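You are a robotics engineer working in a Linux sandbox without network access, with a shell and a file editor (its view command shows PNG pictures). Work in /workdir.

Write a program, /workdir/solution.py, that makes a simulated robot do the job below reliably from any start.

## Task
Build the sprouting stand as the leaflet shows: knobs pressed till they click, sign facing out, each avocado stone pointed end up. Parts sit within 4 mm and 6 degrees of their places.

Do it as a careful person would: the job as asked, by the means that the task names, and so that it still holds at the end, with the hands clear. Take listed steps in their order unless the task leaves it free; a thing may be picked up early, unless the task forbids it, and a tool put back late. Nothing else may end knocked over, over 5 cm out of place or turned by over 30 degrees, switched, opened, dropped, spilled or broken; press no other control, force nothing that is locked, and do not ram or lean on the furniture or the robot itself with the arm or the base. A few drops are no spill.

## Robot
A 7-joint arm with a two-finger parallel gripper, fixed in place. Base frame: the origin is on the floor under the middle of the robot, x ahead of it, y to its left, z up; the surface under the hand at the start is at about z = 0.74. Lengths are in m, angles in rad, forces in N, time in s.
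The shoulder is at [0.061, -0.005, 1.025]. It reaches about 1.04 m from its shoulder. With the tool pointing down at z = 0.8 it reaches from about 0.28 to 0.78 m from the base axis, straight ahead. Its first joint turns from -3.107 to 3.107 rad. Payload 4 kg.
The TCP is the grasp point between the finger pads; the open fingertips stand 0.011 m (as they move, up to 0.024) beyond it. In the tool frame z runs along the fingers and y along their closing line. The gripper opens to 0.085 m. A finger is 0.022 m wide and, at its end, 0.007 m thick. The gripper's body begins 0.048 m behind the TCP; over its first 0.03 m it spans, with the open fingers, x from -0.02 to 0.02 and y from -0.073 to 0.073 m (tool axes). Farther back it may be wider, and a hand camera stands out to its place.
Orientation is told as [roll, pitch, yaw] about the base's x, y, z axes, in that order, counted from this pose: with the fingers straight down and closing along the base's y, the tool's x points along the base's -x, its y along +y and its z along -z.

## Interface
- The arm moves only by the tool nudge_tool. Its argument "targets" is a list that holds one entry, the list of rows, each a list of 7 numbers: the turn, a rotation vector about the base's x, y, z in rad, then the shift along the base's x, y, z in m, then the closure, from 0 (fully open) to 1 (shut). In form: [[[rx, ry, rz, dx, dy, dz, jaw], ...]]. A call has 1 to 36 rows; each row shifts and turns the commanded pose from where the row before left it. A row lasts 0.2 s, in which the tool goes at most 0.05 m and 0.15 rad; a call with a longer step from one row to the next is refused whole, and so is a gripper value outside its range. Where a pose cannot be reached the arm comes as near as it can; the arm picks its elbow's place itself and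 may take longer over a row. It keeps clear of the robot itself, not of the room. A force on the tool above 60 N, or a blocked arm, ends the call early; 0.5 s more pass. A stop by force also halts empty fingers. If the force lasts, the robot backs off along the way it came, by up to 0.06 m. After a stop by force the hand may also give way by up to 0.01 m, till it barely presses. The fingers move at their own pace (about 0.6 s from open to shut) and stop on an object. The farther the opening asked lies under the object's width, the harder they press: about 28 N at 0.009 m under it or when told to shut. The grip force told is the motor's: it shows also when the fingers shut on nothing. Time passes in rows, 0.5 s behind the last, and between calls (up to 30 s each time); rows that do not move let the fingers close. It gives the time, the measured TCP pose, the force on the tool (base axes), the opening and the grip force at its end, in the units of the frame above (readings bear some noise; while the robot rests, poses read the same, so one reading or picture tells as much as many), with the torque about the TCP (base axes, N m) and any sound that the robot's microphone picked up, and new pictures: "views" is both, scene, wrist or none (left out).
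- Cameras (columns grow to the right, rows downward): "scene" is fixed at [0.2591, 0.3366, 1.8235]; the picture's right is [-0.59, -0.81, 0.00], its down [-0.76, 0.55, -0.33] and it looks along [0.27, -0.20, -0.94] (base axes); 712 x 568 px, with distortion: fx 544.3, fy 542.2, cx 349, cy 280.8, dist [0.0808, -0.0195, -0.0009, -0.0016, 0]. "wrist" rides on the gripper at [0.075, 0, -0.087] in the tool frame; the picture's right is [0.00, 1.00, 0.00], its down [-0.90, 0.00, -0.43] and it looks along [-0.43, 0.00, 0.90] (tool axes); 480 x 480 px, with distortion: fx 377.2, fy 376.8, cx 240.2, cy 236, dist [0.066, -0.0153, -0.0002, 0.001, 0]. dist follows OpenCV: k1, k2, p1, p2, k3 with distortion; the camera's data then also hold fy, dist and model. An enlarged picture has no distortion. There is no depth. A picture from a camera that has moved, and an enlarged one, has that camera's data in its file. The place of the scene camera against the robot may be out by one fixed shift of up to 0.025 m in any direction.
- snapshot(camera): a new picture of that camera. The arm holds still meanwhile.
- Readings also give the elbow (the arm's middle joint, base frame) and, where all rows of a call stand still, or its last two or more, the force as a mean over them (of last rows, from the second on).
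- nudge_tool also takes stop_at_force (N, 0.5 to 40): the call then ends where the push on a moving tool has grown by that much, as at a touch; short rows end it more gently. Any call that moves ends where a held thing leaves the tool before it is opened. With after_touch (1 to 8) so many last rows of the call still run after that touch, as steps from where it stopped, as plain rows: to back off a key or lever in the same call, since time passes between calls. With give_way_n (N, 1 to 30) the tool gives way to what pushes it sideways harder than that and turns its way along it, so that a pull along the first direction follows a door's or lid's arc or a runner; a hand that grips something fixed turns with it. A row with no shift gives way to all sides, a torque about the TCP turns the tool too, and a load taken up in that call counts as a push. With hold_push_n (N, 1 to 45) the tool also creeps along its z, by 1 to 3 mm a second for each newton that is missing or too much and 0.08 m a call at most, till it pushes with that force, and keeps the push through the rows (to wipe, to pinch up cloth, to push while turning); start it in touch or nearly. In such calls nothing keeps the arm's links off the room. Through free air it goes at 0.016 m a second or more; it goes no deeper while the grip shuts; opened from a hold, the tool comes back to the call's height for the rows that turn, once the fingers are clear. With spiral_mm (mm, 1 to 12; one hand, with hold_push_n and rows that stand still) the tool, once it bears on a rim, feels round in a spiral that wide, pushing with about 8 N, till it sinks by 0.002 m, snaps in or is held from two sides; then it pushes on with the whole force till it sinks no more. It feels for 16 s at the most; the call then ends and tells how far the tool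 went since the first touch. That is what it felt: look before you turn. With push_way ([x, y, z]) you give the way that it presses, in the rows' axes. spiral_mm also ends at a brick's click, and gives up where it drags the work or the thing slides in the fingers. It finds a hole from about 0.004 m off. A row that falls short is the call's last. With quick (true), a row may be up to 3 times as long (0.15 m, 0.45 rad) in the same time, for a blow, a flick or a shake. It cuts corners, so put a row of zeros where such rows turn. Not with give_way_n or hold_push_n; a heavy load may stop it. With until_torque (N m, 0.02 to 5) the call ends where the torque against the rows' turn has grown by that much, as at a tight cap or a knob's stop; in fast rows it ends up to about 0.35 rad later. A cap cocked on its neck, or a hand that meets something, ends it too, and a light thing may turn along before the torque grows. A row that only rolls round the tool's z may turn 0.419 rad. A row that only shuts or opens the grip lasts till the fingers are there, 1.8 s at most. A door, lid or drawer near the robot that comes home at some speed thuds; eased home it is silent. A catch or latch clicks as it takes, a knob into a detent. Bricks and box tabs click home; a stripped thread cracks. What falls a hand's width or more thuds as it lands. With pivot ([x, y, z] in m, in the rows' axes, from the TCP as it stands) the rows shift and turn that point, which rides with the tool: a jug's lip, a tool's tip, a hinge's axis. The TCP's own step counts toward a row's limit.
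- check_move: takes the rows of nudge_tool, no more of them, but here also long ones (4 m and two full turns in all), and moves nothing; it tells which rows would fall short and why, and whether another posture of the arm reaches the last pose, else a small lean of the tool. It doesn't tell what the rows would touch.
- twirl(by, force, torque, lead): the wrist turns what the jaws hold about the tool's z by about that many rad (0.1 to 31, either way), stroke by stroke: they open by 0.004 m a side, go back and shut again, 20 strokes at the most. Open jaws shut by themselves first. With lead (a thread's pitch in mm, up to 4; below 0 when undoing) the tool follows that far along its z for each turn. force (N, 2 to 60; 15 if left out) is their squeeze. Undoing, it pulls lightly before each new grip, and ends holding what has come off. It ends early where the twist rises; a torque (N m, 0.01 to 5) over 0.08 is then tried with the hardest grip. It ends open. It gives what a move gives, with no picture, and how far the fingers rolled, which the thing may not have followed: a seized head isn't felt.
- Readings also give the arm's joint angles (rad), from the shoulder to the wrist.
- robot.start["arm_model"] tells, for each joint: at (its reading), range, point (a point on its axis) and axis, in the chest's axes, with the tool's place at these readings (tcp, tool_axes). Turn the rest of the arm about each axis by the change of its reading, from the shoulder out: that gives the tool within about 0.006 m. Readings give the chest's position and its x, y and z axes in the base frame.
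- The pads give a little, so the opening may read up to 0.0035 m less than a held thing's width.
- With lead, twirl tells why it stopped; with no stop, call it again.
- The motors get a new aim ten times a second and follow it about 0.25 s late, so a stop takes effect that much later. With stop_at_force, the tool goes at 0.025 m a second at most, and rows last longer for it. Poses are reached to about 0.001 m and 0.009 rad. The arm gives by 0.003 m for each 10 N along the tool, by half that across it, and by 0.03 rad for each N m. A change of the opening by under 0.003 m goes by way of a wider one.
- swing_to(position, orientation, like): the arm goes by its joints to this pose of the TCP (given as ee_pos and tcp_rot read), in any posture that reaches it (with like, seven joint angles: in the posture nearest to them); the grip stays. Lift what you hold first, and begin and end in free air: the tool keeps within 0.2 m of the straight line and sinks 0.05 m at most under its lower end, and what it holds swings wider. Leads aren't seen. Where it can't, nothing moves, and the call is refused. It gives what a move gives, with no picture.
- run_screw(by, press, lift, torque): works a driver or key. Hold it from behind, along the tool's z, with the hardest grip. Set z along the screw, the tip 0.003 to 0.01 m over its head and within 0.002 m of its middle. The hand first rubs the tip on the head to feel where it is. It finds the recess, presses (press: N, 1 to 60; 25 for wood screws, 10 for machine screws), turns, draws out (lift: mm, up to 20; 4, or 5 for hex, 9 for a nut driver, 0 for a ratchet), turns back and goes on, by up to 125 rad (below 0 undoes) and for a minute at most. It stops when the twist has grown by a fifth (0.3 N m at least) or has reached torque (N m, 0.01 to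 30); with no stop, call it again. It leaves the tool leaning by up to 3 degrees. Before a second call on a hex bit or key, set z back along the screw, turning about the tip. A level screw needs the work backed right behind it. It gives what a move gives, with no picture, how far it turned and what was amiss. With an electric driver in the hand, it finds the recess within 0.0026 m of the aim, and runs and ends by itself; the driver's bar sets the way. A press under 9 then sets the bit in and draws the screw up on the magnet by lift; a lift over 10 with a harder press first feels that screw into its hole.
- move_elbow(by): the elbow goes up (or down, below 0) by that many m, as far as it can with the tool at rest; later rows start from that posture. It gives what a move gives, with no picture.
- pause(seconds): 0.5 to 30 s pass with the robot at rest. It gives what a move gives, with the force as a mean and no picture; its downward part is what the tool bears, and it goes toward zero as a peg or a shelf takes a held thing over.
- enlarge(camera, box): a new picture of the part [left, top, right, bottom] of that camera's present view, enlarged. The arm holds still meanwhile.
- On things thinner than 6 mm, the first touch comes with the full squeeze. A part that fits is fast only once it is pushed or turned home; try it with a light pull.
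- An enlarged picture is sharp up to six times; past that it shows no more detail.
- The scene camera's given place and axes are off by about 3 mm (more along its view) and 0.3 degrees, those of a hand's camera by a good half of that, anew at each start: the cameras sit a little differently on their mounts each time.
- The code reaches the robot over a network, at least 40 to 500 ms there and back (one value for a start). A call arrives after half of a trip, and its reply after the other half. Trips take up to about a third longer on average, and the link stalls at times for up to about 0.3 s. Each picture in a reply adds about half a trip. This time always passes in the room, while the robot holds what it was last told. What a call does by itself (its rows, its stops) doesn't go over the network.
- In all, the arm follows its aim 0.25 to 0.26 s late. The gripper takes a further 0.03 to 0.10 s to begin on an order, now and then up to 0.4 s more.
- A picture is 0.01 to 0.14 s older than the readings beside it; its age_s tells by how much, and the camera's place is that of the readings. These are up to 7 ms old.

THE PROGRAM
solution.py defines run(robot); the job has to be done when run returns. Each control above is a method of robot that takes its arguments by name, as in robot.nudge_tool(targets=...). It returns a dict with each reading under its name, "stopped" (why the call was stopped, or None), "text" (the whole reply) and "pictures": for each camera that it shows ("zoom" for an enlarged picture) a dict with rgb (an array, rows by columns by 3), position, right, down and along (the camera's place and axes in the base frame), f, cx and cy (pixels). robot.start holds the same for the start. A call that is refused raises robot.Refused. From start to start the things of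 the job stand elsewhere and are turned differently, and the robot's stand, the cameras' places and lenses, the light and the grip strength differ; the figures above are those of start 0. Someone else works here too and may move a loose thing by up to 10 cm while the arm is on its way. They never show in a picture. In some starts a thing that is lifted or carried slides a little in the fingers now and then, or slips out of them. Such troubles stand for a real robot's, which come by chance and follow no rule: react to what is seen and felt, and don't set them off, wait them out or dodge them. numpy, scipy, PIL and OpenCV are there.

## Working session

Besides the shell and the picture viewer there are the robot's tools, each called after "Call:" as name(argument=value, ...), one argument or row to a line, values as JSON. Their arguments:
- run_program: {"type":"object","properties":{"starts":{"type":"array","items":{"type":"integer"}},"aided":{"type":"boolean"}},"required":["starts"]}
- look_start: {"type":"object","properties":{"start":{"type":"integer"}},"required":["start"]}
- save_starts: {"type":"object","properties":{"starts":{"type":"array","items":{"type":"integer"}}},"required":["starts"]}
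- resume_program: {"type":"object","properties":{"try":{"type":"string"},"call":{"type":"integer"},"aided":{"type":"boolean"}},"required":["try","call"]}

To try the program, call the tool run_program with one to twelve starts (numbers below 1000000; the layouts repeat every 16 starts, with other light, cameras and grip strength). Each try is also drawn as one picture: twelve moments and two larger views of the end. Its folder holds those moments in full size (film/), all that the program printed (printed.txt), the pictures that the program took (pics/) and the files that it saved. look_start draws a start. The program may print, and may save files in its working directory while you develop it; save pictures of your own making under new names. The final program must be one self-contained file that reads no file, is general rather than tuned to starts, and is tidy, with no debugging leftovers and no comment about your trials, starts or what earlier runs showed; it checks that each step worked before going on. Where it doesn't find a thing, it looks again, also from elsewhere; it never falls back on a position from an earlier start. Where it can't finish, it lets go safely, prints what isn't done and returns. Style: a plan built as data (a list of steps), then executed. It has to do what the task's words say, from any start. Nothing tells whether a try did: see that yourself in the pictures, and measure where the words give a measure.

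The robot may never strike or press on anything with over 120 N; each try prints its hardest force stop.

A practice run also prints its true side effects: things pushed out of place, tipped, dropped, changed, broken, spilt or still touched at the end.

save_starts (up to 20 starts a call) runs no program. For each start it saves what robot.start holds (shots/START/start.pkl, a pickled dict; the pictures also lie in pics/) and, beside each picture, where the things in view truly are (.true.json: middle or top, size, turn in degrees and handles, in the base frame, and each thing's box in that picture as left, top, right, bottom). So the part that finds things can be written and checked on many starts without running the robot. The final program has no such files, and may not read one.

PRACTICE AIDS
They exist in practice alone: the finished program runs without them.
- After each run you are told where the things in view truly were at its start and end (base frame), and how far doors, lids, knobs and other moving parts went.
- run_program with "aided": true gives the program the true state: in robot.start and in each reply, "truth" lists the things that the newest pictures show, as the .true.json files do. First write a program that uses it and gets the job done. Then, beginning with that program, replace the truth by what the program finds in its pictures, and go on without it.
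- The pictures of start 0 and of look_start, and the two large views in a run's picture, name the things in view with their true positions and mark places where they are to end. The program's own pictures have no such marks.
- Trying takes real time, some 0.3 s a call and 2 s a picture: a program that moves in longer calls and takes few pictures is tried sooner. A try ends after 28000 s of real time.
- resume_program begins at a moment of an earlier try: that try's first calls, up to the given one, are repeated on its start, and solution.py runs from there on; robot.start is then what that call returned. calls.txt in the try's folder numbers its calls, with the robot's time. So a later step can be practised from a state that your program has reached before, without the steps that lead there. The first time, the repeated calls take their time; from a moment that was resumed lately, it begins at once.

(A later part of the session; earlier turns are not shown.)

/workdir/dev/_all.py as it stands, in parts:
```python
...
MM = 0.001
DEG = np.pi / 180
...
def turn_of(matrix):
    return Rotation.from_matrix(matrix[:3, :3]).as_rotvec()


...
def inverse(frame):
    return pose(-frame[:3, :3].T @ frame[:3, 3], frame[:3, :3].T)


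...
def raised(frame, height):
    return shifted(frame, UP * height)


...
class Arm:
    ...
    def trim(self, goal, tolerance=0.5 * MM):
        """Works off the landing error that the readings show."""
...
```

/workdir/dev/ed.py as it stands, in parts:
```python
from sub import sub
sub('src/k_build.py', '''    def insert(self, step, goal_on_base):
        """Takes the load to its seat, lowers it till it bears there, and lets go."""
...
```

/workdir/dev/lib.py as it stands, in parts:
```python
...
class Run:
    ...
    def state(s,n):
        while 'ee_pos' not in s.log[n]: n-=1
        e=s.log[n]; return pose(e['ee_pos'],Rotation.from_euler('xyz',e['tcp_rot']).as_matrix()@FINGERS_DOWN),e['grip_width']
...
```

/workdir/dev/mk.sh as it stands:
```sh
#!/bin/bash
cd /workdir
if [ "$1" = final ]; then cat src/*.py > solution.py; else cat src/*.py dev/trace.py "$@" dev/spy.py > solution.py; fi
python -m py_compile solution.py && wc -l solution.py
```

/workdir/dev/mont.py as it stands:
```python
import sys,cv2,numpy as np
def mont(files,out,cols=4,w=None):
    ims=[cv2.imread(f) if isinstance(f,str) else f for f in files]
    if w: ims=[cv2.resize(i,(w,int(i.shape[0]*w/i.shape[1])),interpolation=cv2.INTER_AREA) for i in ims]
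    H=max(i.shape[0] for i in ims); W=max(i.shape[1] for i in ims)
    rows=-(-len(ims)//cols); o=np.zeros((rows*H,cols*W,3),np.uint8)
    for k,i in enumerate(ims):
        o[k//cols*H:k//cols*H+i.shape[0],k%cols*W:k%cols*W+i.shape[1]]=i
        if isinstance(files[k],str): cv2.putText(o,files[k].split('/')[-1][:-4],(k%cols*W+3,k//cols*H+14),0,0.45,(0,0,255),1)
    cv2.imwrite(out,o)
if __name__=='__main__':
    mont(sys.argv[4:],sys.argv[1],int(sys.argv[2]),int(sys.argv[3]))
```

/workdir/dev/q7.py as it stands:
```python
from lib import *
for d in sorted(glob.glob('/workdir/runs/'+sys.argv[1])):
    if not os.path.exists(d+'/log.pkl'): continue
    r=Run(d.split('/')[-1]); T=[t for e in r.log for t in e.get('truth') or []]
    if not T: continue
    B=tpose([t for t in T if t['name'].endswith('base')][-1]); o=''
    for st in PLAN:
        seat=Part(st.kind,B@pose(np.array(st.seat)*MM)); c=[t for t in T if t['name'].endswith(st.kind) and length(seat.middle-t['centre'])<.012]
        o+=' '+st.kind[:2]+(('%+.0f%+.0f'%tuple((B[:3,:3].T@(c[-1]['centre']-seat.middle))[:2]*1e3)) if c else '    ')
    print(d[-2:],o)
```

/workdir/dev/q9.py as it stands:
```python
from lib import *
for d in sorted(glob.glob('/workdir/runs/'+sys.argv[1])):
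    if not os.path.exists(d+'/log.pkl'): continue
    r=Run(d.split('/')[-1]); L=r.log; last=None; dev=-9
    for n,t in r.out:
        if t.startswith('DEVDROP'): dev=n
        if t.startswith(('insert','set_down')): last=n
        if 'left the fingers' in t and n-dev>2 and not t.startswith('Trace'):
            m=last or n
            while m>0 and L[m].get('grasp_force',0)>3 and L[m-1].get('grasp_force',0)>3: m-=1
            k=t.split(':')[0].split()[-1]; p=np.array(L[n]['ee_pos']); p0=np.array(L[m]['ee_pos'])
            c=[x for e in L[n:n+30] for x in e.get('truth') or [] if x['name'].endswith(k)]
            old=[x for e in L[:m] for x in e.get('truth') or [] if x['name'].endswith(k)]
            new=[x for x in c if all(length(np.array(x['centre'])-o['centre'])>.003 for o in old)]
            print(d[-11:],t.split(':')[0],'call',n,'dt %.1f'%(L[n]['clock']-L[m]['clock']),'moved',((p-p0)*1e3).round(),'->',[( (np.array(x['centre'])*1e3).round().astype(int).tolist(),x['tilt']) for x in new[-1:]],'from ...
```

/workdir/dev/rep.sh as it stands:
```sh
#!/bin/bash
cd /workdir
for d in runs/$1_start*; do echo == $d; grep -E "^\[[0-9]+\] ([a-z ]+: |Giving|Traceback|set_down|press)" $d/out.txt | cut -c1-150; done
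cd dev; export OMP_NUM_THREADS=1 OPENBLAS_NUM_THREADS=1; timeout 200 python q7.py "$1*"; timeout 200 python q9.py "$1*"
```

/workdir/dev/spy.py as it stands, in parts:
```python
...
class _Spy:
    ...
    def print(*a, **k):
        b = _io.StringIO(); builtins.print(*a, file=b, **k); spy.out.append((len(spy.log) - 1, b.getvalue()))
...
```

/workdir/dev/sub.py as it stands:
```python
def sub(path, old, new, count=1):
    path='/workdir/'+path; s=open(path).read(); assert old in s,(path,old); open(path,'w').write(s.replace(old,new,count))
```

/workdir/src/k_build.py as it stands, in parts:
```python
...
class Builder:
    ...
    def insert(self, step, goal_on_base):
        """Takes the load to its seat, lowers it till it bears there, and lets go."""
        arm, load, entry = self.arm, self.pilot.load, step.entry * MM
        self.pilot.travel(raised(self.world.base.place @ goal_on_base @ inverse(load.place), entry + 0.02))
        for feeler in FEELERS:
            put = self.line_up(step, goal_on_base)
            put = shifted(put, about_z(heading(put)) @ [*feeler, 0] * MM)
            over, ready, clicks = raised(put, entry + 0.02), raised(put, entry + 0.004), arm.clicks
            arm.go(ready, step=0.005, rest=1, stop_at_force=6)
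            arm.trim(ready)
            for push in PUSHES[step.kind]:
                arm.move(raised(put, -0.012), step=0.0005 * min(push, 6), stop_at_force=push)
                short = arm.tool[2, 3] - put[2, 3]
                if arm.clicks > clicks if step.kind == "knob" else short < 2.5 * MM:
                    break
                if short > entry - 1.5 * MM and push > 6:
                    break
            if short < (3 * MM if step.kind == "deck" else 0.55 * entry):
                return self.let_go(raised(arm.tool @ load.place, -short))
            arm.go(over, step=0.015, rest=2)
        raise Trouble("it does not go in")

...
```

```bash
cd /workdir/dev; export OMP_NUM_THREADS=1 OPENBLAS_NUM_THREADS=1; cat > q22.py <<'EOF'
from lib import *
rows=pickle.load(open('q21.pkl','rb')); runs={}
for kind in ('beaker','collar','board'):
  O=[]
  for x in rows:
    if x['kind']!=kind: continue
    name=[d for d in glob.glob('/workdir/runs/02[678]*') if d.endswith(x['run'])]
    if len(name)>1: continue
    r=runs.get(name[0]) or runs.setdefault(name[0],Run(name[0].split('/')[-1])); k=x['k']
    P=[r.state(m)[0] for m in (k-1,k,k+1)]
    O.append(np.r_[(P[1]-P[0])[:3,3]*1e3,(P[2]-P[1])[:3,3]*1e3,turn_of(P[1]@inverse(P[0]))/DEG,turn_of(P[2]@inverse(P[1]))/DEG])
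    if kind=='beaker' and len(O)<14: print(O[-1],x['f'],x['rel']-x['aim'])
  print(kind,np.mean(O,0),np.std(O,0))
EOF
timeout 500 python q22.py; cd ..; python - <<'EOF'
import pickle
L=pickle.load(open('/workdir/runs/028_start105/log.pkl','rb'))
for n,t in L['out']:
    if t.startswith('insert left beaker'):
        for m in range(n+3,n+14):
            e=L['log'][m]; r=e['kw'].get('targets',[[]])[0]
            print(m,e['call'],len(r),[round(sum(x[i] for x in r)*1e3,1) for i in (3,4,5)],[round(v*1e3,1) for v in e['ee_pos']],e['wrist_force'],e['stopped'])
EOF
```

```text
[ -0.3   -0.4  -64.2    0.1    0.     0.    -0.    -0.     0.11  -0.07   0.09  -0.11] [-0.6, 0.0, 0.3] [-0.2 -0.6]
[ -0.4   -0.5  -63.6    0.1    0.    -0.1    0.     0.     0.     0.     0.     0.52] [-0.1, -0.7, -0.6] [-0.3 -0.4]
[ -0.3   0.5 -64.4   0.    0.    0.    0.    0.    0.    0.    0.    0. ] [-0.2, -0.4, 0.9] [-0.2  0.3]
[ -0.9   -0.5  -64.2    0.1    0.1    0.     0.     0.     0.    -0.06   0.1   -0.  ] [0.0, -0.4, 1.2] [-0.6 -0.2]
[ -0.6   0.2 -62.8   0.    0.1  -0.1   0.    0.    0.    0.    0.    0. ] [0.0, -0.3, 0.6] [-0.4  0.3]
[ -0.9    0.8  -62.9    0.3    0.1   -0.1    0.09   0.15  -0.    -0.06  -0.1    0.  ] [-0.7, -0.1, 0.0] [-0.3  0.3]
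[ -1.1   -0.7  -64.5    0.     0.     0.     0.     0.     0.    -0.05   0.03  -0.  ] [-0.3, -0.3, 0.0] [-1.2 -0.8]
[  0.2   -0.5  -62.9    0.     0.    -0.3    0.     0.     0.     0.06  -0.28  -0.  ] [-0.3, -0.2, 0.5] [-0.3 -0.3]
[ -1.7    0.5  -64.3    0.1   -0.1    0.     0.     0.     0.     0.22  -0.48  -0.06] [0.2, 0.2, -0.5] [-1.6  0.3]
[ -1.3  -1.2 -63.6   0.    0.    0.    0.    0.    0.    0.    0.    0. ] [-0.1, 0.1, 1.1] [-1.7 -1. ]
[ -0.2    0.8  -63.2    0.7    0.7    0.1    0.     0.     0.     0.     0.06   0.  ] [-0.4, -0.1, 0.9] [0. 1.]
[ -1.6   1.1 -63.9   0.    0.    0.    0.    0.    0.    0.    0.    0. ] [0.1, 0.1, 0.4] [-1.3  0.5]
[  0.4  -0.5 -62.8   0.    0.    0.    0.    0.    0.    0.    0.    0. ] [-0.4, -0.1, 0.5] [ 0.4 -0.3]
beaker [ -0.08   0.14 -63.59  -0.01  -0.    -0.05  -0.01   0.02   0.     0.    -0.01   0.02] [0.73 0.7  0.65 0.42 0.42 0.14 0.05 0.04 0.04 0.08 0.1  0.11]
collar [  0.17   0.2  -10.94  -0.16  -0.03  -0.02   0.01  -0.01  -0.    -0.    -0.     0.01] [0.61 0.61 0.45 0.39 0.44 0.09 0.07 0.1  0.03 0.09 0.1  0.12]
board [ -0.06  -0.02 -21.24   0.03  -0.06  -0.01   0.04   0.03   0.01  -0.06  -0.01  -0.03] [0.42 0.56 3.59 0.53 0.59 0.14 0.12 0.13 0.08 0.17 0.18 0.13]Traceback (most recent call last):
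  File "<stdin>", line 7, in <module>
KeyError: 'ee_pos'
```

```bash
cd /workdir; python - <<'EOF'
import sys; sys.path.insert(0,'dev')
from sub import sub
sub('src/k_build.py','''            if short < (3 * MM if step.kind == "deck" else 0.55 * entry):
                return''','''            if short < (3 * MM if step.kind == "deck" else 0.55 * entry):
                if step.kind == "beaker":  # its hole is too wide to centre it
                    arm.trim(raised(put, short))
                return''')
EOF
dev/mk.sh
```

```text
2064 solution.py
```

Call:
run_program(
  starts=[115,116,117,118,119,120,121,122,123,124,125,126],
  aided=true,
)

```text
start 115: the program ran to its end; ended at 712 s after 422 calls; force stops 0; side effects: none; picture: runs/029_start115/film.png
truly, at the start (base frame, m): slotted oak base middle [0.49, 0.185, 0.755], turned -135.0 degrees; end board middle [0.561, 0.52, 0.79], turned 1.0 degrees; end board middle [0.611, 0.521, 0.79], turned 1.0 degrees; chalk sign middle [0.509, 0.519, 0.774], turned -89.0 degrees; holed deck middle [0.701, 0.109, 0.758], turned -96.0 degrees; clear beaker middle [0.62, -0.098, 0.786], turned 153.0 degrees; sprouting collar middle [0.539, -0.064, 0.75], turned 157.0 degrees; avocado stone middle [0.33, 0.368, 0.763], turned 8.0 degrees; clear beaker middle [0.808, -0.187, 0.786], turned -37.0 degrees; sprouting collar middle [0.337, -0.023, 0.75], turned -2.0 degrees; avocado stone middle [0.639, 0.403, 0.767], turned -77.0 degrees; clear beaker middle [0.768, -0.069, 0.786], turned 87.0 degrees; sprouting collar middle [0.685, -0.172, 0.75], turned -88.0 degrees; avocado stone middle [0.693, 0.542, 0.763], turned -44.0 degrees; wooden knob middle [0.3, 0.095, 0.75], turned 98.0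 degrees; wooden knob middle [0.431, -0.003, 0.75], turned 55.0 degrees
truly, at the end (base frame, m): slotted oak base middle [0.49, 0.185, 0.755], turned -135.0 degrees; end board middle [0.58, 0.265, 0.797], turned 45.0 degrees; end board middle [0.411, 0.094, 0.797], turned -134.0 degrees; chalk sign middle [0.461, 0.214, 0.781], turned -135.0 degrees; holed deck middle [0.494, 0.179, 0.826], turned 45.0 degrees; clear beaker middle [0.495, 0.18, 0.816], turned -27.0 degrees; sprouting collar middle [0.544, 0.231, 0.864], turned -37.0 degrees; avocado stone middle [0.495, 0.18, 0.881], turned 159.0 degrees; clear beaker middle [0.444, 0.127, 0.816], turned 68.0 degrees; sprouting collar middle [0.443, 0.128, 0.864], turned 43.0 degrees; avocado stone middle [0.544, 0.231, 0.881], turned -77.0 degrees; clear beaker middle [0.545, 0.23, 0.816], turned 178.0 degrees; sprouting collar middle [0.495, 0.18, 0.864], turned -43.0 degrees; avocado stone middle [0.443, 0.128, 0.881], turned -103.0 degrees; wooden knob middle [0.411, 0.094, 0.841], turned 114.0 degrees; wooden knob middle [0.58, 0.265, 0.841], turned 130.0 degrees
The stand is built. 223 MB

start 116: the program ran to its end; ended at 795 s after 433 calls; force stops 0; side effects: none; picture: runs/029_start116/film.png
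truly, at the start (base frame, m): slotted oak base middle [0.415, 0.165, 0.755], turned -60.0 degrees; end board middle [0.558, 0.522, 0.79], turned 14.0 degrees; end board middle [0.607, 0.534, 0.79], turned 14.0 degrees; chalk sign middle [0.508, 0.51, 0.774], turned -76.0 degrees; holed deck middle [0.685, 0.175, 0.758], turned -90.0 degrees; clear beaker middle [0.533, -0.097, 0.786], turned 142.0 degrees; sprouting collar middle [0.9, -0.075, 0.75], turned 103.0 degrees; avocado stone middle [0.468, 0.38, 0.767], turned -93.0 degrees; clear beaker middle [0.619, -0.016, 0.786], turned -55.0 degrees; sprouting collar middle [0.715, -0.045, 0.75], turned 94.0 degrees; avocado stone middle [0.533, 0.376, 0.767], turned -93.0 degrees; clear beaker middle [0.74, -0.214, 0.786], turned 87.0 degrees; sprouting collar middle [0.578, 0.117, 0.75], turned 93.0 degrees; avocado stone middle [0.669, 0.387, 0.763], turned 46.0 degrees; wooden knob middle [0.319, -0.068, 0.75], turned -135.0 degrees; wooden knob middle [0.535, -0.017, 0.75], turned 5.0 degrees
truly, at the end (base frame, m): slotted oak base middle [0.415, 0.165, 0.755], turned -60.0 degrees; end board middle [0.363, 0.273, 0.797], turned 120.0 degrees; end board middle [0.482, 0.065, 0.797], turned -60.0 degrees; chalk sign middle [0.379, 0.144, 0.781], turned -60.0 degrees; holed deck middle [0.422, 0.169, 0.826], turned 120.0 degrees; clear beaker middle [0.421, 0.168, 0.816], turned -53.0 degrees; sprouting collar middle [0.458, 0.106, 0.864], turned 44.0 degrees; avocado stone middle [0.421, 0.169, 0.881], turned -108.0 degrees; clear beaker middle [0.386, 0.231, 0.816], turned 125.0 degrees; sprouting collar middle [0.421, 0.169, 0.864], turned -42.0 degrees; avocado stone middle [0.386, 0.232, 0.881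], turned -20.0 degrees; clear beaker middle [0.458, 0.106, 0.816], turned 56.0 degrees; sprouting collar middle [0.386, 0.232, 0.864], turned -56.0 degrees; avocado stone middle [0.458, 0.106, 0.881], turned -29.0 degrees; wooden knob middle [0.482, 0.065, 0.841], turned -76.0 degrees; wooden knob middle [0.363, 0.273, 0.841], turned 95.0 degrees
The stand is built. 222 MB

start 117: the program ran to its end; ended at 736 s after 400 calls; force stops 0; side effects: none; picture: runs/029_start117/film.png
truly, at the start (base frame, m): slotted oak base middle [0.469, 0.234, 0.755], turned -165.0 degrees; end board middle [0.566, 0.537, 0.79], turned -21.0 degrees; end board middle [0.612, 0.518, 0.79], turned -21.0 degrees; chalk sign middle [0.518, 0.556, 0.774], turned -111.0 degrees; holed deck middle [0.694, 0.192, 0.758], turned -92.0 degrees; clear beaker middle [0.548, 0.008, 0.786], turned 66.0 degrees; sprouting collar middle [0.536, -0.081, 0.75], turned -11.0 degrees; avocado stone middle [0.482, 0.412, 0.767], turned -89.0 degrees; clear beaker middle [0.379, 0.062, 0.786], turned -3.0 degrees; sprouting collar middle [0.645, -0.03, 0.75], turned -24.0 degrees; avocado stone middle [0.548, 0.413, 0.767], turned -89.0 degrees; clear beaker middle [0.495, 0.077, 0.786], turned 95.0 degrees; sprouting collar middle [0.724, -0.148, 0.75], turned 114.0 degrees; avocado stone middle [0.708, 0.45, 0.763], turned -171.0 degrees; wooden knob middle [0.46, 0.005, 0.75], turned 89.0 degrees; wooden knob middle [0.381, -0.113, 0.75], turned -178.0 degrees
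truly, at the end (base frame, m): slotted oak base middle [0.469, 0.234, 0.755], turned -165.0 degrees; end board middle [0.587, 0.256, 0.797], turned -165.0 degrees; end board middle [0.355, 0.195, 0.797], turned 15.0 degrees; chalk sign middle [0.459, 0.273, 0.781], turned -165.0 degrees; holed deck middle [0.471, 0.225, 0.826], turned 15.0 degrees; clear beaker middle [0.472, 0.225, 0.816], turned -86.0 degrees; sprouting collar middle [0.542, 0.243, 0.864], turned 122.0 degrees; avocado stone middle [0.471, 0.225, 0.881], turned 31.0 degrees; clear beaker middle [0.402, 0.208, 0.816], turned 161.0 degrees; sprouting collar middle [0.402, 0.208, 0.864], turned 95.0 degrees; avocado stone middle [0.542, 0.243, 0.881], turned -75.0 degrees; clear beaker middle [0.541, 0.243, 0.816], turned -100.0 degrees; sprouting collar middle [0.471, 0.225, 0.864], turned -119.0 degrees; avocado stone middle [0.402, 0.208, 0.881], turned -97.0 degrees; wooden knob middle [0.587, 0.256, 0.841], turned -16.0 degrees; wooden knob middle [0.355, 0.195, 0.841], turned 121.0 degrees
The stand is built. 218 MB

start 118: the program ran to its end; ended at 757 s after 375 calls; force stops 0; side effects: none; picture: runs/029_start118/film.png
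truly, at the start (base frame, m): slotted oak base middle [0.392, 0.225, 0.755], turned -171.0 degrees; end board middle [0.445, 0.52, 0.79], turned 25.0 degrees; end board middle [0.49, 0.541, 0.79], turned 25.0 degrees; chalk sign middle [0.398, 0.498, 0.774], turned -65.0 degrees; holed deck middle [0.685, 0.156, 0.758], turned -87.0 degrees; clear beaker middle [0.761, -0.199, 0.786], turned -164.0 degrees; sprouting collar middle [0.516, -0.097, 0.75], turned -163.0 degrees; avocado stone middle [0.489, 0.393, 0.767], turned -88.0 degrees; clear beaker middle [0.68, -0.172, 0.786], turned -171.0 degrees; sprouting collar middle [0.388, 0.096, 0.75], turned -104.0 degrees; avocado stone middle [0.555, 0.395, 0.767], turned -88.0 degrees; clear beaker middle [0.67, -0.07, 0.786], turned -101.0 degrees; sprouting collar middle [0.748, -0.109, 0.75], turned 0.0 degrees; avocado stone middle [0.706, 0.392, 0.763], turned -13.0 degrees; wooden knob middle [0.605, -0.002, 0.75], turned 179.0 degrees; wooden knob middle [0.569, 0.254, 0.75], turned -7.0 degrees
truly, at the end (base frame, m): slotted oak base middle [0.392, 0.225, 0.755], turned -171.0 degrees; end board middle [0.512, 0.234, 0.797], turned 9.0 degrees; end board middle [0.274, 0.199, 0.797], turned 9.0 degrees; chalk sign middle [0.386, 0.265, 0.781], turned -171.0 degrees; holed deck middle [0.393, 0.216, 0.826], turned 8.0 degrees; clear beaker middle [0.321, 0.205, 0.816], turned 130.0 degrees; sprouting collar middle [0.393, 0.216, 0.864], turned -35.0 degrees; avocado stone middle [0.393, 0.216, 0.881], turned 101.0 degrees; clear beaker middle [0.393, 0.216, 0.816], turned 2.0 degrees; sprouting collar middle [0.321, 0.205, 0.864], turned -110.0 degrees; avocado stone middle [0.465, 0.227, 0.881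], turned -79.0 degrees; clear beaker middle [0.464, 0.227, 0.816], turned 73.0 degrees; sprouting collar middle [0.465, 0.227, 0.864], turned 114.0 degrees; avocado stone middle [0.321, 0.205, 0.881], turned 86.0 degrees; wooden knob middle [0.512, 0.234, 0.841], turned -23.0 degrees; wooden knob middle [0.274, 0.199, 0.841], turned 77.0 degrees
The stand is built. 216 MB

start 119: the program ran to its end; ended at 960 s after 477 calls; force stops 0; side effects: none; picture: runs/029_start119/film.png
truly, at the start (base frame, m): slotted oak base middle [0.522, 0.295, 0.755], turned -91.0 degrees; end board middle [0.461, 0.606, 0.79], turned -2.0 degrees; end board middle [0.511, 0.605, 0.79], turned -2.0 degrees; chalk sign middle [0.409, 0.608, 0.774], turned -92.0 degrees; holed deck middle [0.709, 0.355, 0.757], turned -92.0 degrees; clear beaker middle [0.366, 0.349, 0.786], turned 163.0 degrees; sprouting collar middle [0.591, -0.033, 0.75], turned -89.0 degrees; avocado stone middle [0.418, 0.479, 0.767], turned -88.0 degrees; clear beaker middle [0.706, 0.05, 0.786], turned -98.0 degrees; sprouting collar middle [0.58, 0.076, 0.75], turned -40.0 degrees; avocado stone middle [0.484, 0.482, 0.767], turned -88.0 degrees; clear beaker middle [0.843, -0.02, 0.786], turned 35.0 degrees; sprouting collar middle [0.462, 0.069, 0.75], turned 4.0 degrees; avocado stone middle [0.656, 0.623, 0.763], turned -50.0 degrees; wooden knob middle [0.42, 0.149, 0.75], turned -6.0 degrees; wooden knob middle [0.376, 0.087, 0.75], turned -93.0 degrees
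truly, at the end (base frame, m): slotted oak base middle [0.522, 0.295, 0.755], turned -91.0 degrees; end board middle [0.532, 0.415, 0.797], turned 89.0 degrees; end board middle [0.527, 0.175, 0.797], turned 89.0 degrees; chalk sign middle [0.481, 0.295, 0.781], turned -91.0 degrees; holed deck middle [0.529, 0.295, 0.826], turned 89.0 degrees; clear beaker middle [0.53, 0.367, 0.816], turned -93.0 degrees; sprouting collar middle [0.528, 0.295, 0.864], turned 30.0 degrees; avocado stone middle [0.528, 0.295, 0.881], turned 121.0 degrees; clear beaker middle [0.529, 0.295, 0.816], turned 52.0 degrees; sprouting collar middle [0.53, 0.367, 0.864], turned 154.0 degrees; avocado stone middle [0.53, 0.367, 0.881], turned -89.0 degrees; clear beaker middle [0.527, 0.224, 0.816], turned 108.0 degrees; sprouting collar middle [0.527, 0.225, 0.864], turned 107.0 degrees; avocado stone middle [0.527, 0.225, 0.881], turned -21.0 degrees; wooden knob middle [0.532, 0.415, 0.841], turned 127.0 degrees; wooden knob middle [0.527, 0.175, 0.841], turned 161.0 degrees
The stand is built. 218 MB

start 120: the program ran to its end; ended at 724 s after 403 calls; force stops 0; side effects: none; picture: runs/029_start120/film.png
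truly, at the start (base frame, m): slotted oak base middle [0.56, 0.287, 0.755], turned -91.0 degrees; end board middle [0.472, 0.62, 0.79], turned 13.0 degrees; end board middle [0.521, 0.631, 0.79], turned 13.0 degrees; chalk sign middle [0.421, 0.608, 0.774], turned -77.0 degrees; holed deck middle [0.714, 0.239, 0.752], turned -98.0 degrees; clear beaker middle [0.533, 0.053, 0.786], turned -179.0 degrees; sprouting collar middle [0.461, -0.001, 0.75], turned 108.0 degrees; avocado stone middle [0.484, 0.485, 0.767], turned -94.0 degrees; clear beaker middle [0.632, 0.024, 0.786], turned 115.0 degrees; sprouting collar middle [0.658, -0.062, 0.75], turned 28.0 degrees; avocado stone middle [0.55, 0.481, 0.767], turned -94.0 degrees; clear beaker middle [0.459, 0.109, 0.786], turned 0.0 degrees; sprouting collar middle [0.76, -0.08, 0.75], turned 32.0 degrees; avocado stone middle [0.632, 0.59, 0.763], turned -49.0 degrees; wooden knob middle [0.447, 0.281, 0.75], turned -70.0 degrees; wooden knob middle [0.47, 0.164, 0.75], turned -163.0 degrees
truly, at the end (base frame, m): slotted oak base middle [0.56, 0.287, 0.755], turned -91.0 degrees; end board middle [0.569, 0.407, 0.797], turned 89.0 degrees; end board middle [0.566, 0.166, 0.797], turned 89.0 degrees; chalk sign middle [0.519, 0.287, 0.781], turned -91.0 degrees; holed deck middle [0.567, 0.286, 0.826], turned 89.0 degrees; clear beaker middle [0.568, 0.358, 0.816], turned -30.0 degrees; sprouting collar middle [0.566, 0.215, 0.864], turned 136.0 degrees; avocado stone middle [0.566, 0.287, 0.881], turned 10.0 degrees; clear beaker middle [0.567, 0.287, 0.816], turned -126.0 degrees; sprouting collar middle [0.566, 0.287, 0.864], turned 87.0 degrees; avocado stone middle [0.569, 0.358, 0.881], turned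 -50.0 degrees; clear beaker middle [0.566, 0.215, 0.816], turned 134.0 degrees; sprouting collar middle [0.569, 0.358, 0.864], turned 135.0 degrees; avocado stone middle [0.566, 0.215, 0.881], turned -5.0 degrees; wooden knob middle [0.569, 0.407, 0.841], turned 4.0 degrees; wooden knob middle [0.566, 0.166, 0.841], turned 166.0 degrees
The stand is built. 220 MB

start 121: the program ran to its end; ended at 775 s after 403 calls; force stops 0; side effects: none; picture: runs/029_start121/film.png
truly, at the start (base frame, m): slotted oak base middle [0.435, 0.129, 0.755], turned -8.0 degrees; end board middle [0.6, 0.487, 0.79], turned 5.0 degrees; end board middle [0.65, 0.492, 0.79], turned 5.0 degrees; chalk sign middle [0.549, 0.482, 0.774], turned -85.0 degrees; holed deck middle [0.706, 0.176, 0.757], turned -84.0 degrees; clear beaker middle [0.318, -0.081, 0.786], turned 179.0 degrees; sprouting collar middle [0.682, -0.079, 0.75], turned 12.0 degrees; avocado stone middle [0.331, 0.362, 0.763], turned 60.0 degrees; clear beaker middle [0.673, -0.166, 0.786], turned 57.0 degrees; sprouting collar middle [0.477, -0.029, 0.75], turned -115.0 degrees; avocado stone middle [0.541, 0.311, 0.767], turned -121.0 degrees; clear beaker middle [0.377, -0.009, 0.786], turned -168.0 degrees; sprouting collar middle [0.875, -0.115, 0.75], turned 115.0 degrees; avocado stone middle [0.725, 0.451, 0.763], turned -82.0 degrees; wooden knob middle [0.607, -0.073, 0.75], turned -37.0 degrees; wooden knob middle [0.375, -0.065, 0.75], turned 0.0 degrees
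truly, at the end (base frame, m): slotted oak base middle [0.435, 0.129, 0.755], turned -8.0 degrees; end board middle [0.317, 0.154, 0.797], turned 171.0 degrees; end board middle [0.555, 0.119, 0.797], turned 172.0 degrees; chalk sign middle [0.429, 0.089, 0.781], turned -8.0 degrees; holed deck middle [0.436, 0.137, 0.826], turned -8.0 degrees; clear beaker middle [0.507, 0.126, 0.816], turned -130.0 degrees; sprouting collar middle [0.436, 0.137, 0.864], turned 65.0 degrees; avocado stone middle [0.436, 0.137, 0.881], turned 127.0 degrees; clear beaker middle [0.435, 0.137, 0.816], turned -117.0 degrees; sprouting collar middle [0.364, 0.148, 0.864], turned -48.0 degrees; avocado stone middle [0.364, 0.148, 0.881], turned -145.0 degrees; clear beaker middle [0.364, 0.147, 0.816], turned -26.0 degrees; sprouting collar middle [0.508, 0.126, 0.864], turned 50.0 degrees; avocado stone middle [0.508, 0.126, 0.881], turned -150.0 degrees; wooden knob middle [0.317, 0.154, 0.841], turned 149.0 degrees; wooden knob middle [0.555, 0.119, 0.841], turned -174.0 degrees
The stand is built. 220 MB

start 122: the program ran to its end; ended at 862 s after 419 calls; force stops 0; side effects: none; picture: runs/029_start122/film.png
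truly, at the start (base frame, m): slotted oak base middle [0.541, 0.239, 0.755], turned -90.0 degrees; end board middle [0.469, 0.579, 0.79], turned -3.0 degrees; end board middle [0.519, 0.576, 0.79], turned -3.0 degrees; chalk sign middle [0.417, 0.582, 0.774], turned -93.0 degrees; holed deck middle [0.674, 0.236, 0.758], turned 90.0 degrees; clear beaker middle [0.723, 0.037, 0.786], turned 55.0 degrees; sprouting collar middle [0.835, -0.052, 0.75], turned 112.0 degrees; avocado stone middle [0.388, 0.42, 0.763], turned 159.0 degrees; clear beaker middle [0.591, -0.096, 0.786], turned -32.0 degrees; sprouting collar middle [0.404, 0.171, 0.75], turned -71.0 degrees; avocado stone middle [0.57, 0.43, 0.767], turned -90.0 degrees; clear beaker middle [0.569, 0.0, 0.786], turned -31.0 degrees; sprouting collar middle [0.701, -0.075, 0.75], turned 72.0 degrees; avocado stone middle [0.723, 0.491, 0.763], turned 160.0 degrees; wooden knob middle [0.445, 0.311, 0.75], turned 87.0 degrees; wooden knob middle [0.398, -0.013, 0.75], turned -127.0 degrees
truly, at the end (base frame, m): slotted oak base middle [0.541, 0.239, 0.755], turned -90.0 degrees; end board middle [0.548, 0.359, 0.797], turned 90.0 degrees; end board middle [0.55, 0.119, 0.797], turned 90.0 degrees; chalk sign middle [0.5, 0.239, 0.781], turned -90.0 degrees; holed deck middle [0.549, 0.239, 0.826], turned -90.0 degrees; clear beaker middle [0.549, 0.167, 0.816], turned -49.0 degrees; sprouting collar middle [0.548, 0.167, 0.864], turned -22.0 degrees; avocado stone middle [0.549, 0.239, 0.881], turned -110.0 degrees; clear beaker middle [0.548, 0.239, 0.816], turned -62.0 degrees; sprouting collar middle [0.548, 0.313, 0.864], turned -11.0 degrees; avocado stone middle [0.548, 0.312, 0.881], turned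 30.0 degrees; clear beaker middle [0.548, 0.312, 0.816], turned 119.0 degrees; sprouting collar middle [0.549, 0.239, 0.864], turned -77.0 degrees; avocado stone middle [0.548, 0.167, 0.881], turned -155.0 degrees; wooden knob middle [0.548, 0.359, 0.841], turned 163.0 degrees; wooden knob middle [0.55, 0.119, 0.841], turned 9.0 degrees
The stand is built. 220 MB

start 123: the program ran to its end; ended at 1011 s after 585 calls; force stops 0; side effects: none; picture: runs/029_start123/film.png
truly, at the start (base frame, m): slotted oak base middle [0.429, 0.197, 0.755], turned -16.0 degrees; end board middle [0.47, 0.581, 0.79], turned 23.0 degrees; end board middle [0.516, 0.601, 0.79], turned 23.0 degrees; chalk sign middle [0.422, 0.56, 0.774], turned -67.0 degrees; holed deck middle [0.68, 0.241, 0.758], turned -85.0 degrees; clear beaker middle [0.874, -0.087, 0.786], turned 74.0 degrees; sprouting collar middle [0.481, -0.042, 0.75], turned -98.0 degrees; avocado stone middle [0.341, 0.389, 0.763], turned 57.0 degrees; clear beaker middle [0.635, 0.036, 0.786], turned -81.0 degrees; sprouting collar middle [0.606, -0.101, 0.75], turned -58.0 degrees; avocado stone middle [0.6, 0.421, 0.767], turned -92.0 degrees; clear beaker middle [0.57, 0.04, 0.786], turned 87.0 degrees; sprouting collar middle [0.716, -0.04, 0.75], turned -57.0 degrees; avocado stone middle [0.698, 0.548, 0.763], turned -47.0 degrees; wooden knob middle [0.404, 0.009, 0.75], turned -174.0 degrees; wooden knob middle [0.452, 0.043, 0.75], turned 156.0 degrees
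truly, at the end (base frame, m): slotted oak base middle [0.429, 0.197, 0.755], turned -16.0 degrees; end board middle [0.315, 0.236, 0.797], turned -16.0 degrees; end board middle [0.546, 0.172, 0.797], turned -16.0 degrees; chalk sign middle [0.418, 0.157, 0.781], turned -15.0 degrees; holed deck middle [0.43, 0.204, 0.826], turned 164.0 degrees; clear beaker middle [0.499, 0.185, 0.816], turned 59.0 degrees; sprouting collar middle [0.5, 0.185, 0.864], turned -39.0 degrees; avocado stone middle [0.359, 0.223, 0.881], turned -50.0 degrees; clear beaker middle [0.36, 0.223, 0.816], turned 9.0 degrees; sprouting collar middle [0.359, 0.223, 0.864], turned -179.0 degrees; avocado stone middle [0.429, 0.205, 0.881], turned -77.0 degrees; clear beaker middle [0.429, 0.204, 0.816], turned 116.0 degrees; sprouting collar middle [0.429, 0.205, 0.864], turned -12.0 degrees; avocado stone middle [0.5, 0.185, 0.881], turned -137.0 degrees; wooden knob middle [0.546, 0.172, 0.841], turned 171.0 degrees; wooden knob middle [0.315, 0.236, 0.841], turned -130.0 degrees
The stand is built. 224 MB

start 124: the program ran to its end; ended at 689 s after 396 calls; force stops 0; side effects: none; picture: runs/029_start124/film.png
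truly, at the start (base frame, m): slotted oak base middle [0.417, 0.181, 0.755], turned 14.0 degrees; end board middle [0.467, 0.554, 0.79], turned -18.0 degrees; end board middle [0.515, 0.539, 0.79], turned -18.0 degrees; chalk sign middle [0.418, 0.57, 0.774], turned -108.0 degrees; holed deck middle [0.689, 0.303, 0.757], turned -104.0 degrees; clear beaker middle [0.54, -0.061, 0.786], turned 66.0 degrees; sprouting collar middle [0.717, -0.124, 0.75], turned -64.0 degrees; avocado stone middle [0.452, 0.423, 0.767], turned -88.0 degrees; clear beaker middle [0.524, 0.328, 0.786], turned 137.0 degrees; sprouting collar middle [0.671, -0.034, 0.75], turned -100.0 degrees; avocado stone middle [0.518, 0.425, 0.767], turned -88.0 degrees; clear beaker middle [0.522, 0.034, 0.786], turned 61.0 degrees; sprouting collar middle [0.867, -0.069, 0.75], turned 126.0 degrees; avocado stone middle [0.627, 0.576, 0.763], turned 70.0 degrees; wooden knob middle [0.399, -0.027, 0.75], turned -35.0 degrees; wooden knob middle [0.441, 0.04, 0.75], turned -95.0 degrees
truly, at the end (base frame, m): slotted oak base middle [0.417, 0.181, 0.755], turned 14.0 degrees; end board middle [0.298, 0.161, 0.797], turned -166.0 degrees; end board middle [0.532, 0.218, 0.797], turned -166.0 degrees; chalk sign middle [0.426, 0.141, 0.781], turned 13.0 degrees; holed deck middle [0.414, 0.189, 0.826], turned -166.0 degrees; clear beaker middle [0.414, 0.188, 0.816], turned 110.0 degrees; sprouting collar middle [0.415, 0.188, 0.864], turned 10.0 degrees; avocado stone middle [0.415, 0.188, 0.881], turned -44.0 degrees; clear beaker middle [0.484, 0.206, 0.816], turned -89.0 degrees; sprouting collar middle [0.345, 0.171, 0.864], turned -12.0 degrees; avocado stone middle [0.345, 0.171,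 0.881], turned -164.0 degrees; clear beaker middle [0.345, 0.171, 0.816], turned -136.0 degrees; sprouting collar middle [0.484, 0.206, 0.864], turned 95.0 degrees; avocado stone middle [0.484, 0.206, 0.881], turned 99.0 degrees; wooden knob middle [0.532, 0.218, 0.841], turned 69.0 degrees; wooden knob middle [0.298, 0.161, 0.841], turned -51.0 degrees
The stand is built. 222 MB

start 125: the program ran to its end; ended at 817 s after 462 calls; force stops 0; side effects: none; picture: runs/029_start125/film.png
truly, at the start (base frame, m): slotted oak base middle [0.48, 0.119, 0.755], turned -33.0 degrees; end board middle [0.56, 0.486, 0.79], turned -22.0 degrees; end board middle [0.606, 0.467, 0.79], turned -22.0 degrees; chalk sign middle [0.512, 0.505, 0.774], turned -112.0 degrees; holed deck middle [0.7, 0.12, 0.758], turned -90.0 degrees; clear beaker middle [0.38, -0.147, 0.786], turned -75.0 degrees; sprouting collar middle [0.552, -0.061, 0.75], turned -84.0 degrees; avocado stone middle [0.434, 0.357, 0.767], turned -86.0 degrees; clear beaker middle [0.636, -0.076, 0.786], turned 68.0 degrees; sprouting collar middle [0.682, -0.206, 0.75], turned 126.0 degrees; avocado stone middle [0.499, 0.362, 0.767], turned -86.0 degrees; clear beaker middle [0.716, -0.107, 0.786], turned -90.0 degrees; sprouting collar middle [0.775, -0.195, 0.75], turned 36.0 degrees; avocado stone middle [0.665, 0.304, 0.763], turned 152.0 degrees; wooden knob middle [0.477, -0.155, 0.75], turned 108.0 degrees; wooden knob middle [0.603, -0.146, 0.75], turned 35.0 degrees
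truly, at the end (base frame, m): slotted oak base middle [0.48, 0.119, 0.755], turned -33.0 degrees; chalk sign middle [0.458, 0.085, 0.781], turned -33.0 degrees; holed deck middle [0.485, 0.125, 0.826], turned 147.0 degrees; clear beaker middle [0.546, 0.085, 0.816], turned -4.0 degrees; sprouting collar middle [0.423, 0.163, 0.864], turned -42.0 degrees; avocado stone middle [0.423, 0.163, 0.881], turned -133.0 degrees; clear beaker middle [0.485, 0.125, 0.816], turned 126.0 degrees; sprouting collar middle [0.485, 0.124, 0.864], turned 63.0 degrees; avocado stone middle [0.546, 0.085, 0.881], turned -147.0 degrees; clear beaker middle [0.424, 0.163, 0.816], turned -63.0 degrees; sprouting collar middle [0.546, 0.084, 0.864], turned 18.0 degrees; avocado stone middle [0.485, 0.124, 0.881], turned 179.0 degrees; wooden knob middle [0.585, 0.06, 0.841], turned 120.0 degrees; wooden knob middle [0.384, 0.191, 0.841], turned 92.0 degrees; deck rest middle [0.699, 0.12, 0.747], turned -90.0 degrees; sprouting stand leaflet middle [0.855, 0.124, 0.873], turned -91.0 degrees
The stand is built. 213 MB

start 126: the program ran to its end; ended at 810 s after 422 calls; force stops 0; side effects: none; picture: runs/029_start126/film.png
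truly, at the start (base frame, m): slotted oak base middle [0.55, 0.225, 0.755], turned -90.0 degrees; end board middle [0.554, 0.568, 0.79], turned -3.0 degrees; end board middle [0.604, 0.565, 0.79], turned -3.0 degrees; chalk sign middle [0.502, 0.571, 0.774], turned -93.0 degrees; holed deck middle [0.682, 0.226, 0.758], turned -92.0 degrees; clear beaker middle [0.775, -0.091, 0.786], turned -104.0 degrees; sprouting collar middle [0.397, 0.219, 0.75], turned -79.0 degrees; avocado stone middle [0.423, 0.408, 0.763], turned -17.0 degrees; clear beaker middle [0.409, 0.07, 0.786], turned 137.0 degrees; sprouting collar middle [0.729, 0.025, 0.75], turned -57.0 degrees; avocado stone middle [0.57, 0.426, 0.767], turned -101.0 degrees; clear beaker middle [0.394, -0.03, 0.786], turned -113.0 degrees; sprouting collar middle [0.584, -0.036, 0.75], turned 15.0 degrees; avocado stone middle [0.682, 0.517, 0.763], turned 133.0 degrees; wooden knob middle [0.405, 0.336, 0.75], turned -126.0 degrees; wooden knob middle [0.691, -0.135, 0.75], turned -93.0 degrees
truly, at the end (base frame, m): slotted oak base middle [0.55, 0.225, 0.755], turned -90.0 degrees; end board middle [0.558, 0.345, 0.797], turned 90.0 degrees; end board middle [0.558, 0.105, 0.797], turned 90.0 degrees; chalk sign middle [0.509, 0.225, 0.781], turned -90.0 degrees; holed deck middle [0.558, 0.224, 0.826], turned 90.0 degrees; clear beaker middle [0.558, 0.153, 0.816], turned 166.0 degrees; sprouting collar middle [0.558, 0.154, 0.864], turned -19.0 degrees; avocado stone middle [0.558, 0.225, 0.881], turned 133.0 degrees; clear beaker middle [0.559, 0.224, 0.816], turned -29.0 degrees; sprouting collar middle [0.559, 0.225, 0.864], turned 137.0 degrees; avocado stone middle [0.558, 0.297, 0.881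], turned 19.0 degrees; clear beaker middle [0.558, 0.296, 0.816], turned 97.0 degrees; sprouting collar middle [0.558, 0.297, 0.864], turned -135.0 degrees; avocado stone middle [0.558, 0.154, 0.881], turned 148.0 degrees; wooden knob middle [0.558, 0.345, 0.841], turned 8.0 degrees; wooden knob middle [0.558, 0.105, 0.841], turned 87.0 degrees
The stand is built. 220 MB
```

```bash
cd /workdir; dev/rep.sh 029; cd dev; export OMP_NUM_THREADS=1 OPENBLAS_NUM_THREADS=1; timeout 300 python q21.py '029*' | grep -E -A9 "^(beaker|collar)" | grep -E "beaker|collar|rel-aim|fin-nom|tr-rel"
```

```text
== runs/029_start115
== runs/029_start116
== runs/029_start117
== runs/029_start118
== runs/029_start119
[133] deck: the fingers did not get hold of the deck
== runs/029_start120
== runs/029_start121
== runs/029_start122
== runs/029_start123
[426] left stone: the fingers did not get hold of the stone
== runs/029_start124
== runs/029_start125
[136] deck: the part left the fingers
== runs/029_start126
15  bo-0-1 bo+0+0 si-0+0 de+1-1 kn-0-1 kn+0+0 be-0-1 be+1-1 be+2+0 co-0-1 co+1-2 co+2-1 st-0-1 st+1-2 st+2-1
16  bo+0+1 bo+0+0 si+0-0 de+0+0 kn+0+1 kn+0+0 be+0-1 be+0-0 be+1-0 co-0-1 co-1+0 co+1-0 st-0-1 st-1+0 st+1-0
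17  bo+0+1 bo+0+0 si-0+1 de+0+1 kn+0+1 kn+0+0 be-1+1 be+0+2 be-1-0 co+0+1 co-1+2 co-1-0 st+0+1 st-1+2 st-1-0
18  bo+0+2 bo+1-1 si-0+1 de+0+1 kn+0+2 kn+1-1 be+0+1 be+1+1 be+1+1 co+0+1 co-0+1 co+1+1 st+0+1 st-0+1 st+1+1
19  bo-0-0 bo-0-1 si+1+0 de-0-1 kn-0-0 kn-0-1 be-0-1 be-0-1 be-1-2 co-0-2 co-0-1 co-2-2 st-0-2 st-0-1 st-2-2
20  bo-0-1 bo+1+0 si+1+0 de+1-1 kn-0-1 kn+1+0 be-0-1 be+1-1 be-0-1 co-0-2 co+1-0 co-0-1 st-0-2 st+1-0 st-0-1
21  bo-0+0 bo+0-1 si-0+1 de-0+0 kn-0+0 kn+0-1 be-1-0 be-1-0 be-0-1 co-0+0 co-1+1 co+1-1 st-0+0 st-1+1 st+1-1
22  bo-0-1 bo+0+1 si+0+0 de+0+0 kn-0-1 kn+0+1 be-0-1 be-1-1 be-0+0 co+0+0 co-2-1 co-0-1 st+0+0 st-1-1 st-0-1
23  bo-0-2 bo-1+0 si+0-0 de-1-1 kn-0-2 kn-1+0 be-2-1 be-1-2 be-1-0 co-2-0 co-2-2 co-0+0 st-2-0 st-2-2 st-0+0
24  bo-0+1 bo+1+0 si-1+0 de-1+0 kn-0+1 kn+1+0 be-1-0 be-0-0 be-1+0 co-0-1 co-0-0 co-1+0 st-0-1 st-0-0 st-1+0
25  bo+0+0 bo+0-0 si+0+1 de+1-0 kn+0+0 kn+0-0 be+1-0 be+1-2 be+2-1 co+1-1 co+0-2 co+2-1 st+1-1 st+0-2 st+2-1
26  bo+0+0 bo+0-0 si+0+0 de+1-0 kn+0+0 kn+0-0 be+1+1 be+1-0 be+0+0 co+0+1 co+0-0 co-1+0 st+0+0 st+0-0 st-1+0
29_start125 deck call 136 dt 1.2 moved [-1. -1.  7.] -> [([704, 121, 758], 0)] from [700. 120. 791.]
beaker 36
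   rel-aim: rms 0.43 max 0.9 mean room [-0.07 -0.01] tool mean [ 0.11 -0.05] sd [0.29 0.29]
   tr-rel: rms 0.91 max 1.7 mean room [-0.29 -0.38] tool mean [0.58 0.05] sd [0.47 0.51]
   fin-nom: rms 1.34 max 2.5 mean room [-0.55 -0.49] tool mean [ 0.55 -0.05] sd [0.9  0.83]
collar 36
   rel-aim: rms 0.76 max 1.4 mean room [0.07 0.04] tool mean [0.   0.02] sd [0.47 0.59]
   tr-rel: rms 0.83 max 1.7 mean room [-0.43 -0.38] tool mean [ 0.36 -0.09] sd [0.43 0.61]
   fin-nom: rms 1.58 max 3.4 mean room [-0.55 -0.24] tool mean [-0.21  0.06] sd [0.98 1.21]
```

```bash
cd /workdir; grep -vE "support|search" runs/029_start123/out.txt | awk -F'[][]' '$2>=335' | cut -c1-190 | head -90; echo; grep -vE "support|search" runs/029_start119/out.txt | awk -F'[][]' '$2>=120 && $2<=175' | cut -c1-190
```

```text
[350]   inspect stone(430.0,205.4,880.6 y-165.2 t0.0) middle stone -> None stone(429.2,205.2,881.3 y-165.2 t0.7) 0.3s
[350] work_on left stone
[350] pick_up Move(1.9 stone(292.7,312.0,763.6 y0.0 t0.0) w38 lean0)
[353]   relocate stone(292.7,312.0,763.6 y0.0 t0.0) [v353] [] -> True stone(291.9,313.1,763.6 y0.0 t0.0) 0.0s
[364] insert left stone [-72.   8. 118.]
[368]   relocate base(426.6,197.1,754.6 y-15.4 t0.0) [v368] [stone(358.7,224.9,913.2 y-90.5 t15.0)] -> True base(426.5,197.8,754.6 y-15.0 t0.0) 1.4s
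[368]   aim_at left stone [359.  224.1 857.6] v368 -> [359.8 223.3 857.6]  0.0s
[383]   inspect stone(360.3,223.5,880.6 y-89.9 t0.1) left stone -> None stone(359.7,223.3,880.0 y-90.8 t17.2) 0.5s
[383] work_on left stone
[383] pick_up Move(2.5 stone(359.7,223.3,880.0 y-90.8 t17.2) w38 lean0)
[387]   relocate stone(359.7,223.3,880.0 y-90.8 t17.2) [v387] [] -> True stone(359.0,222.7,879.4 y-90.5 t17.2) 0.2s
[394] insert left stone [-72.   8. 118.]
[398]   relocate base(426.5,197.8,754.6 y-15.0 t0.0) [v398] [stone(358.0,222.7,922.8 y-89.9 t15.6)] -> True base(426.2,196.8,754.6 y-15.7 t0.0) 0.3s
[398]   aim_at left stone [359.  224.  857.6] v398 -> [359.5 222.8 857.6]  0.0s
[412]   inspect stone(358.8,222.6,880.5 y-90.7 t0.2) left stone -> None stone(360.3,223.5,881.3 y-90.8 t6.1) 0.5s
[412] work_on left stone
[412] pick_up Move(2.0 stone(360.3,223.5,881.3 y-90.8 t6.1) w38 lean0)
[415]   relocate stone(360.3,223.5,881.3 y-90.8 t6.1) [v415] [] -> False  0.3s
[417]   relocate stone(360.3,223.5,881.3 y-90.8 t6.1) [v417] [] -> True stone(357.1,220.2,882.3 y-90.8 t6.1) 0.0s
[426] left stone: the fingers did not get hold of the stone
[426] free_hand 
[428] survey [board(312.8,237.0,796.6 y-15.7 t0.0) board(312.8,237.0,805.6 y-15.7 t0.0) board(312.8,237.0,814.6 y-15.7 t0.0)..]
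[453] review [v432 v434 v436..]
[453]   relocate base(426.2,196.8,754.6 y-15.7 t0.0) [v432 v434 v436..] -> True base(426.2,197.1,754.6 y-15.6 t0.0) 9.1s
[453] find_all [v432 v434 v436..] # False [board(312.8,237.0,796.6 y-15.7 t0.0) board(312.8,237.0,805.6 y-15.7 t0.0) board(312.8,237.0,814.6 y-15.7 t0.0)..]
[453] examine stone(359.1,223.3,883.5 y51.1 t74.2) False
[460] work_on left stone
[460] pick_up Move(11.3 stone(360.9,222.2,878.9 y-145.7 t113.3) w38 lean110)
[462]   relocate stone(360.9,222.2,878.9 y-145.7 t113.3) [v462] [] -> True stone(361.7,224.2,881.9 y-137.1 t113.3) 0.0s
[470] insert left stone [-61.   -3.  126.1]
[475]   relocate base(426.2,197.1,754.6 y-15.6 t0.0) [v475] [stone(356.7,228.4,914.2 y-60.8 t55.4)] -> True base(426.3,197.0,754.6 y-15.0 t0.0) 0.2s
[475]   aim_at left stone [366.6 209.8 865.7] v475 -> [367.1 208.6 865.7]  0.0s
[493]   inspect stone(357.6,225.1,878.9 y-59.6 t54.8) left stone -> None stone(356.4,225.7,879.8 y-59.2 t48.1) 0.3s
[493] work_on left stone
[493] pick_up Move(3.9 stone(356.4,225.7,879.8 y-59.2 t48.1) w38 lean38)
[497]   relocate stone(356.4,225.7,879.8 y-59.2 t48.1) [v497] [] -> True stone(357.3,224.9,878.6 y-59.1 t48.1) 0.0s
[502] insert left stone [-72.   8. 118.]
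[505]   relocate base(426.3,197.0,754.6 y-15.0 t0.0) [v505] [stone(360.3,223.2,916.7 y-74.9 t4.5)] -> True base(426.7,196.6,754.6 y-15.8 t0.0) 0.1s
[505]   aim_at left stone [359.6 223.9 857.6] v505 -> [360.1 222.6 857.6]  0.0s
[520]   inspect stone(360.0,222.0,880.5 y-75.5 t0.2) left stone -> None stone(360.0,223.2,881.6 y-75.6 t7.2) 0.3s
[520] work_on left stone
[520] pick_up Move(2.2 stone(360.0,223.2,881.6 y-75.6 t7.2) w38 lean-5)
[524]   relocate stone(360.0,223.2,881.6 y-75.6 t7.2) [v524] [] -> True stone(360.2,223.2,880.8 y-75.8 t7.2) 0.0s
[530] insert left stone [-72.   8. 118.]
[535]   relocate base(426.7,196.6,754.6 y-15.8 t0.0) [v535] [stone(358.8,222.7,915.3 y-106.2 t0.1)] -> True base(426.5,196.6,754.6 y-15.8 t0.0) 0.2s
[535]   aim_at left stone [359.3 223.9 857.6] v535 -> [359.8 222.7 857.6]  0.0s
[548]   inspect stone(358.7,222.8,880.5 y-106.2 t0.1) left stone -> None stone(358.8,222.8,881.7 y-106.2 t1.0) 0.3s
[548] work_on right stone
[548] pick_up Move(3.0 stone(697.8,548.6,763.2 y-0.0 t0.0) w38 lean26)
[551]   relocate stone(697.8,548.6,763.2 y-0.0 t0.0) [v551] [] -> True stone(697.7,547.8,760.7 y-0.0 t0.0) 0.0s
[557] insert right stone [ 72.   8. 118.]
[560]   relocate base(426.5,196.6,754.6 y-15.8 t0.0) [v560] [stone(500.3,186.3,914.2 y134.5 t0.2)] -> True base(426.4,197.3,754.6 y-15.7 t0.0) 0.2s
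[560]   aim_at right stone [497.9 185.6 857.6] v560 -> [499.7 185.1 857.6]  0.0s
[575]   inspect stone(499.7,184.5,880.6 y134.5 t0.2) right stone -> None stone(499.8,184.6,881.4 y134.5 t0.8) 0.3s
[575] look_over_stand 
[583] review [v577 v579 v583]
[583]   relocate base(426.4,197.3,754.6 y-15.7 t0.0) [v577 v579 v583] -> True base(426.3,197.2,754.6 y-15.5 t0.0) 6.7s
[583] free_hand 
[585] The stand is built.

[123]   read_sign sign(480.3,295.7,781.0 y-91.1 t0.5) [v119 v123] -> 0.89  0.0s
[123]   inspect sign(480.3,294.8,780.9 y-91.3 t0.1) sign -> None sign(480.3,295.7,781.0 y-91.1 t0.5) 0.3s
[123] work_on deck
[123] pick_up Move(3.5 deck(709.5,354.9,757.1 y88.2 t3.4) w58 lean5r8x-36)
[127]   relocate deck(709.5,354.9,757.1 y88.2 t3.4) [v127] [] -> True deck(709.4,354.8,756.6 y88.0 t2.9) 0.1s
[133] deck: the fingers did not get hold of the deck
[133] free_hand 
[135] survey [board(532.9,414.3,796.9 y-91.3 t0.0) board(532.9,414.3,805.9 y-91.3 t0.0) board(532.9,414.3,814.9 y-91.3 t0.0)..]
[162] review [v141 v143 v145..]
[162]   relocate base(522.2,294.6,754.9 y-91.3 t0.0) [v141 v143 v145..] -> True base(522.1,294.9,754.9 y-91.2 t0.0) 0.4s
[162] find_all [v141 v143 v145..] # False [board(532.9,414.3,796.9 y-91.3 t0.0) board(532.9,414.3,805.9 y-91.3 t0.0) board(532.9,414.3,814.9 y-91.3 t0.0)..]
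[162] examine deck(709.9,355.3,757.4 y88.1 t3.5) False
```

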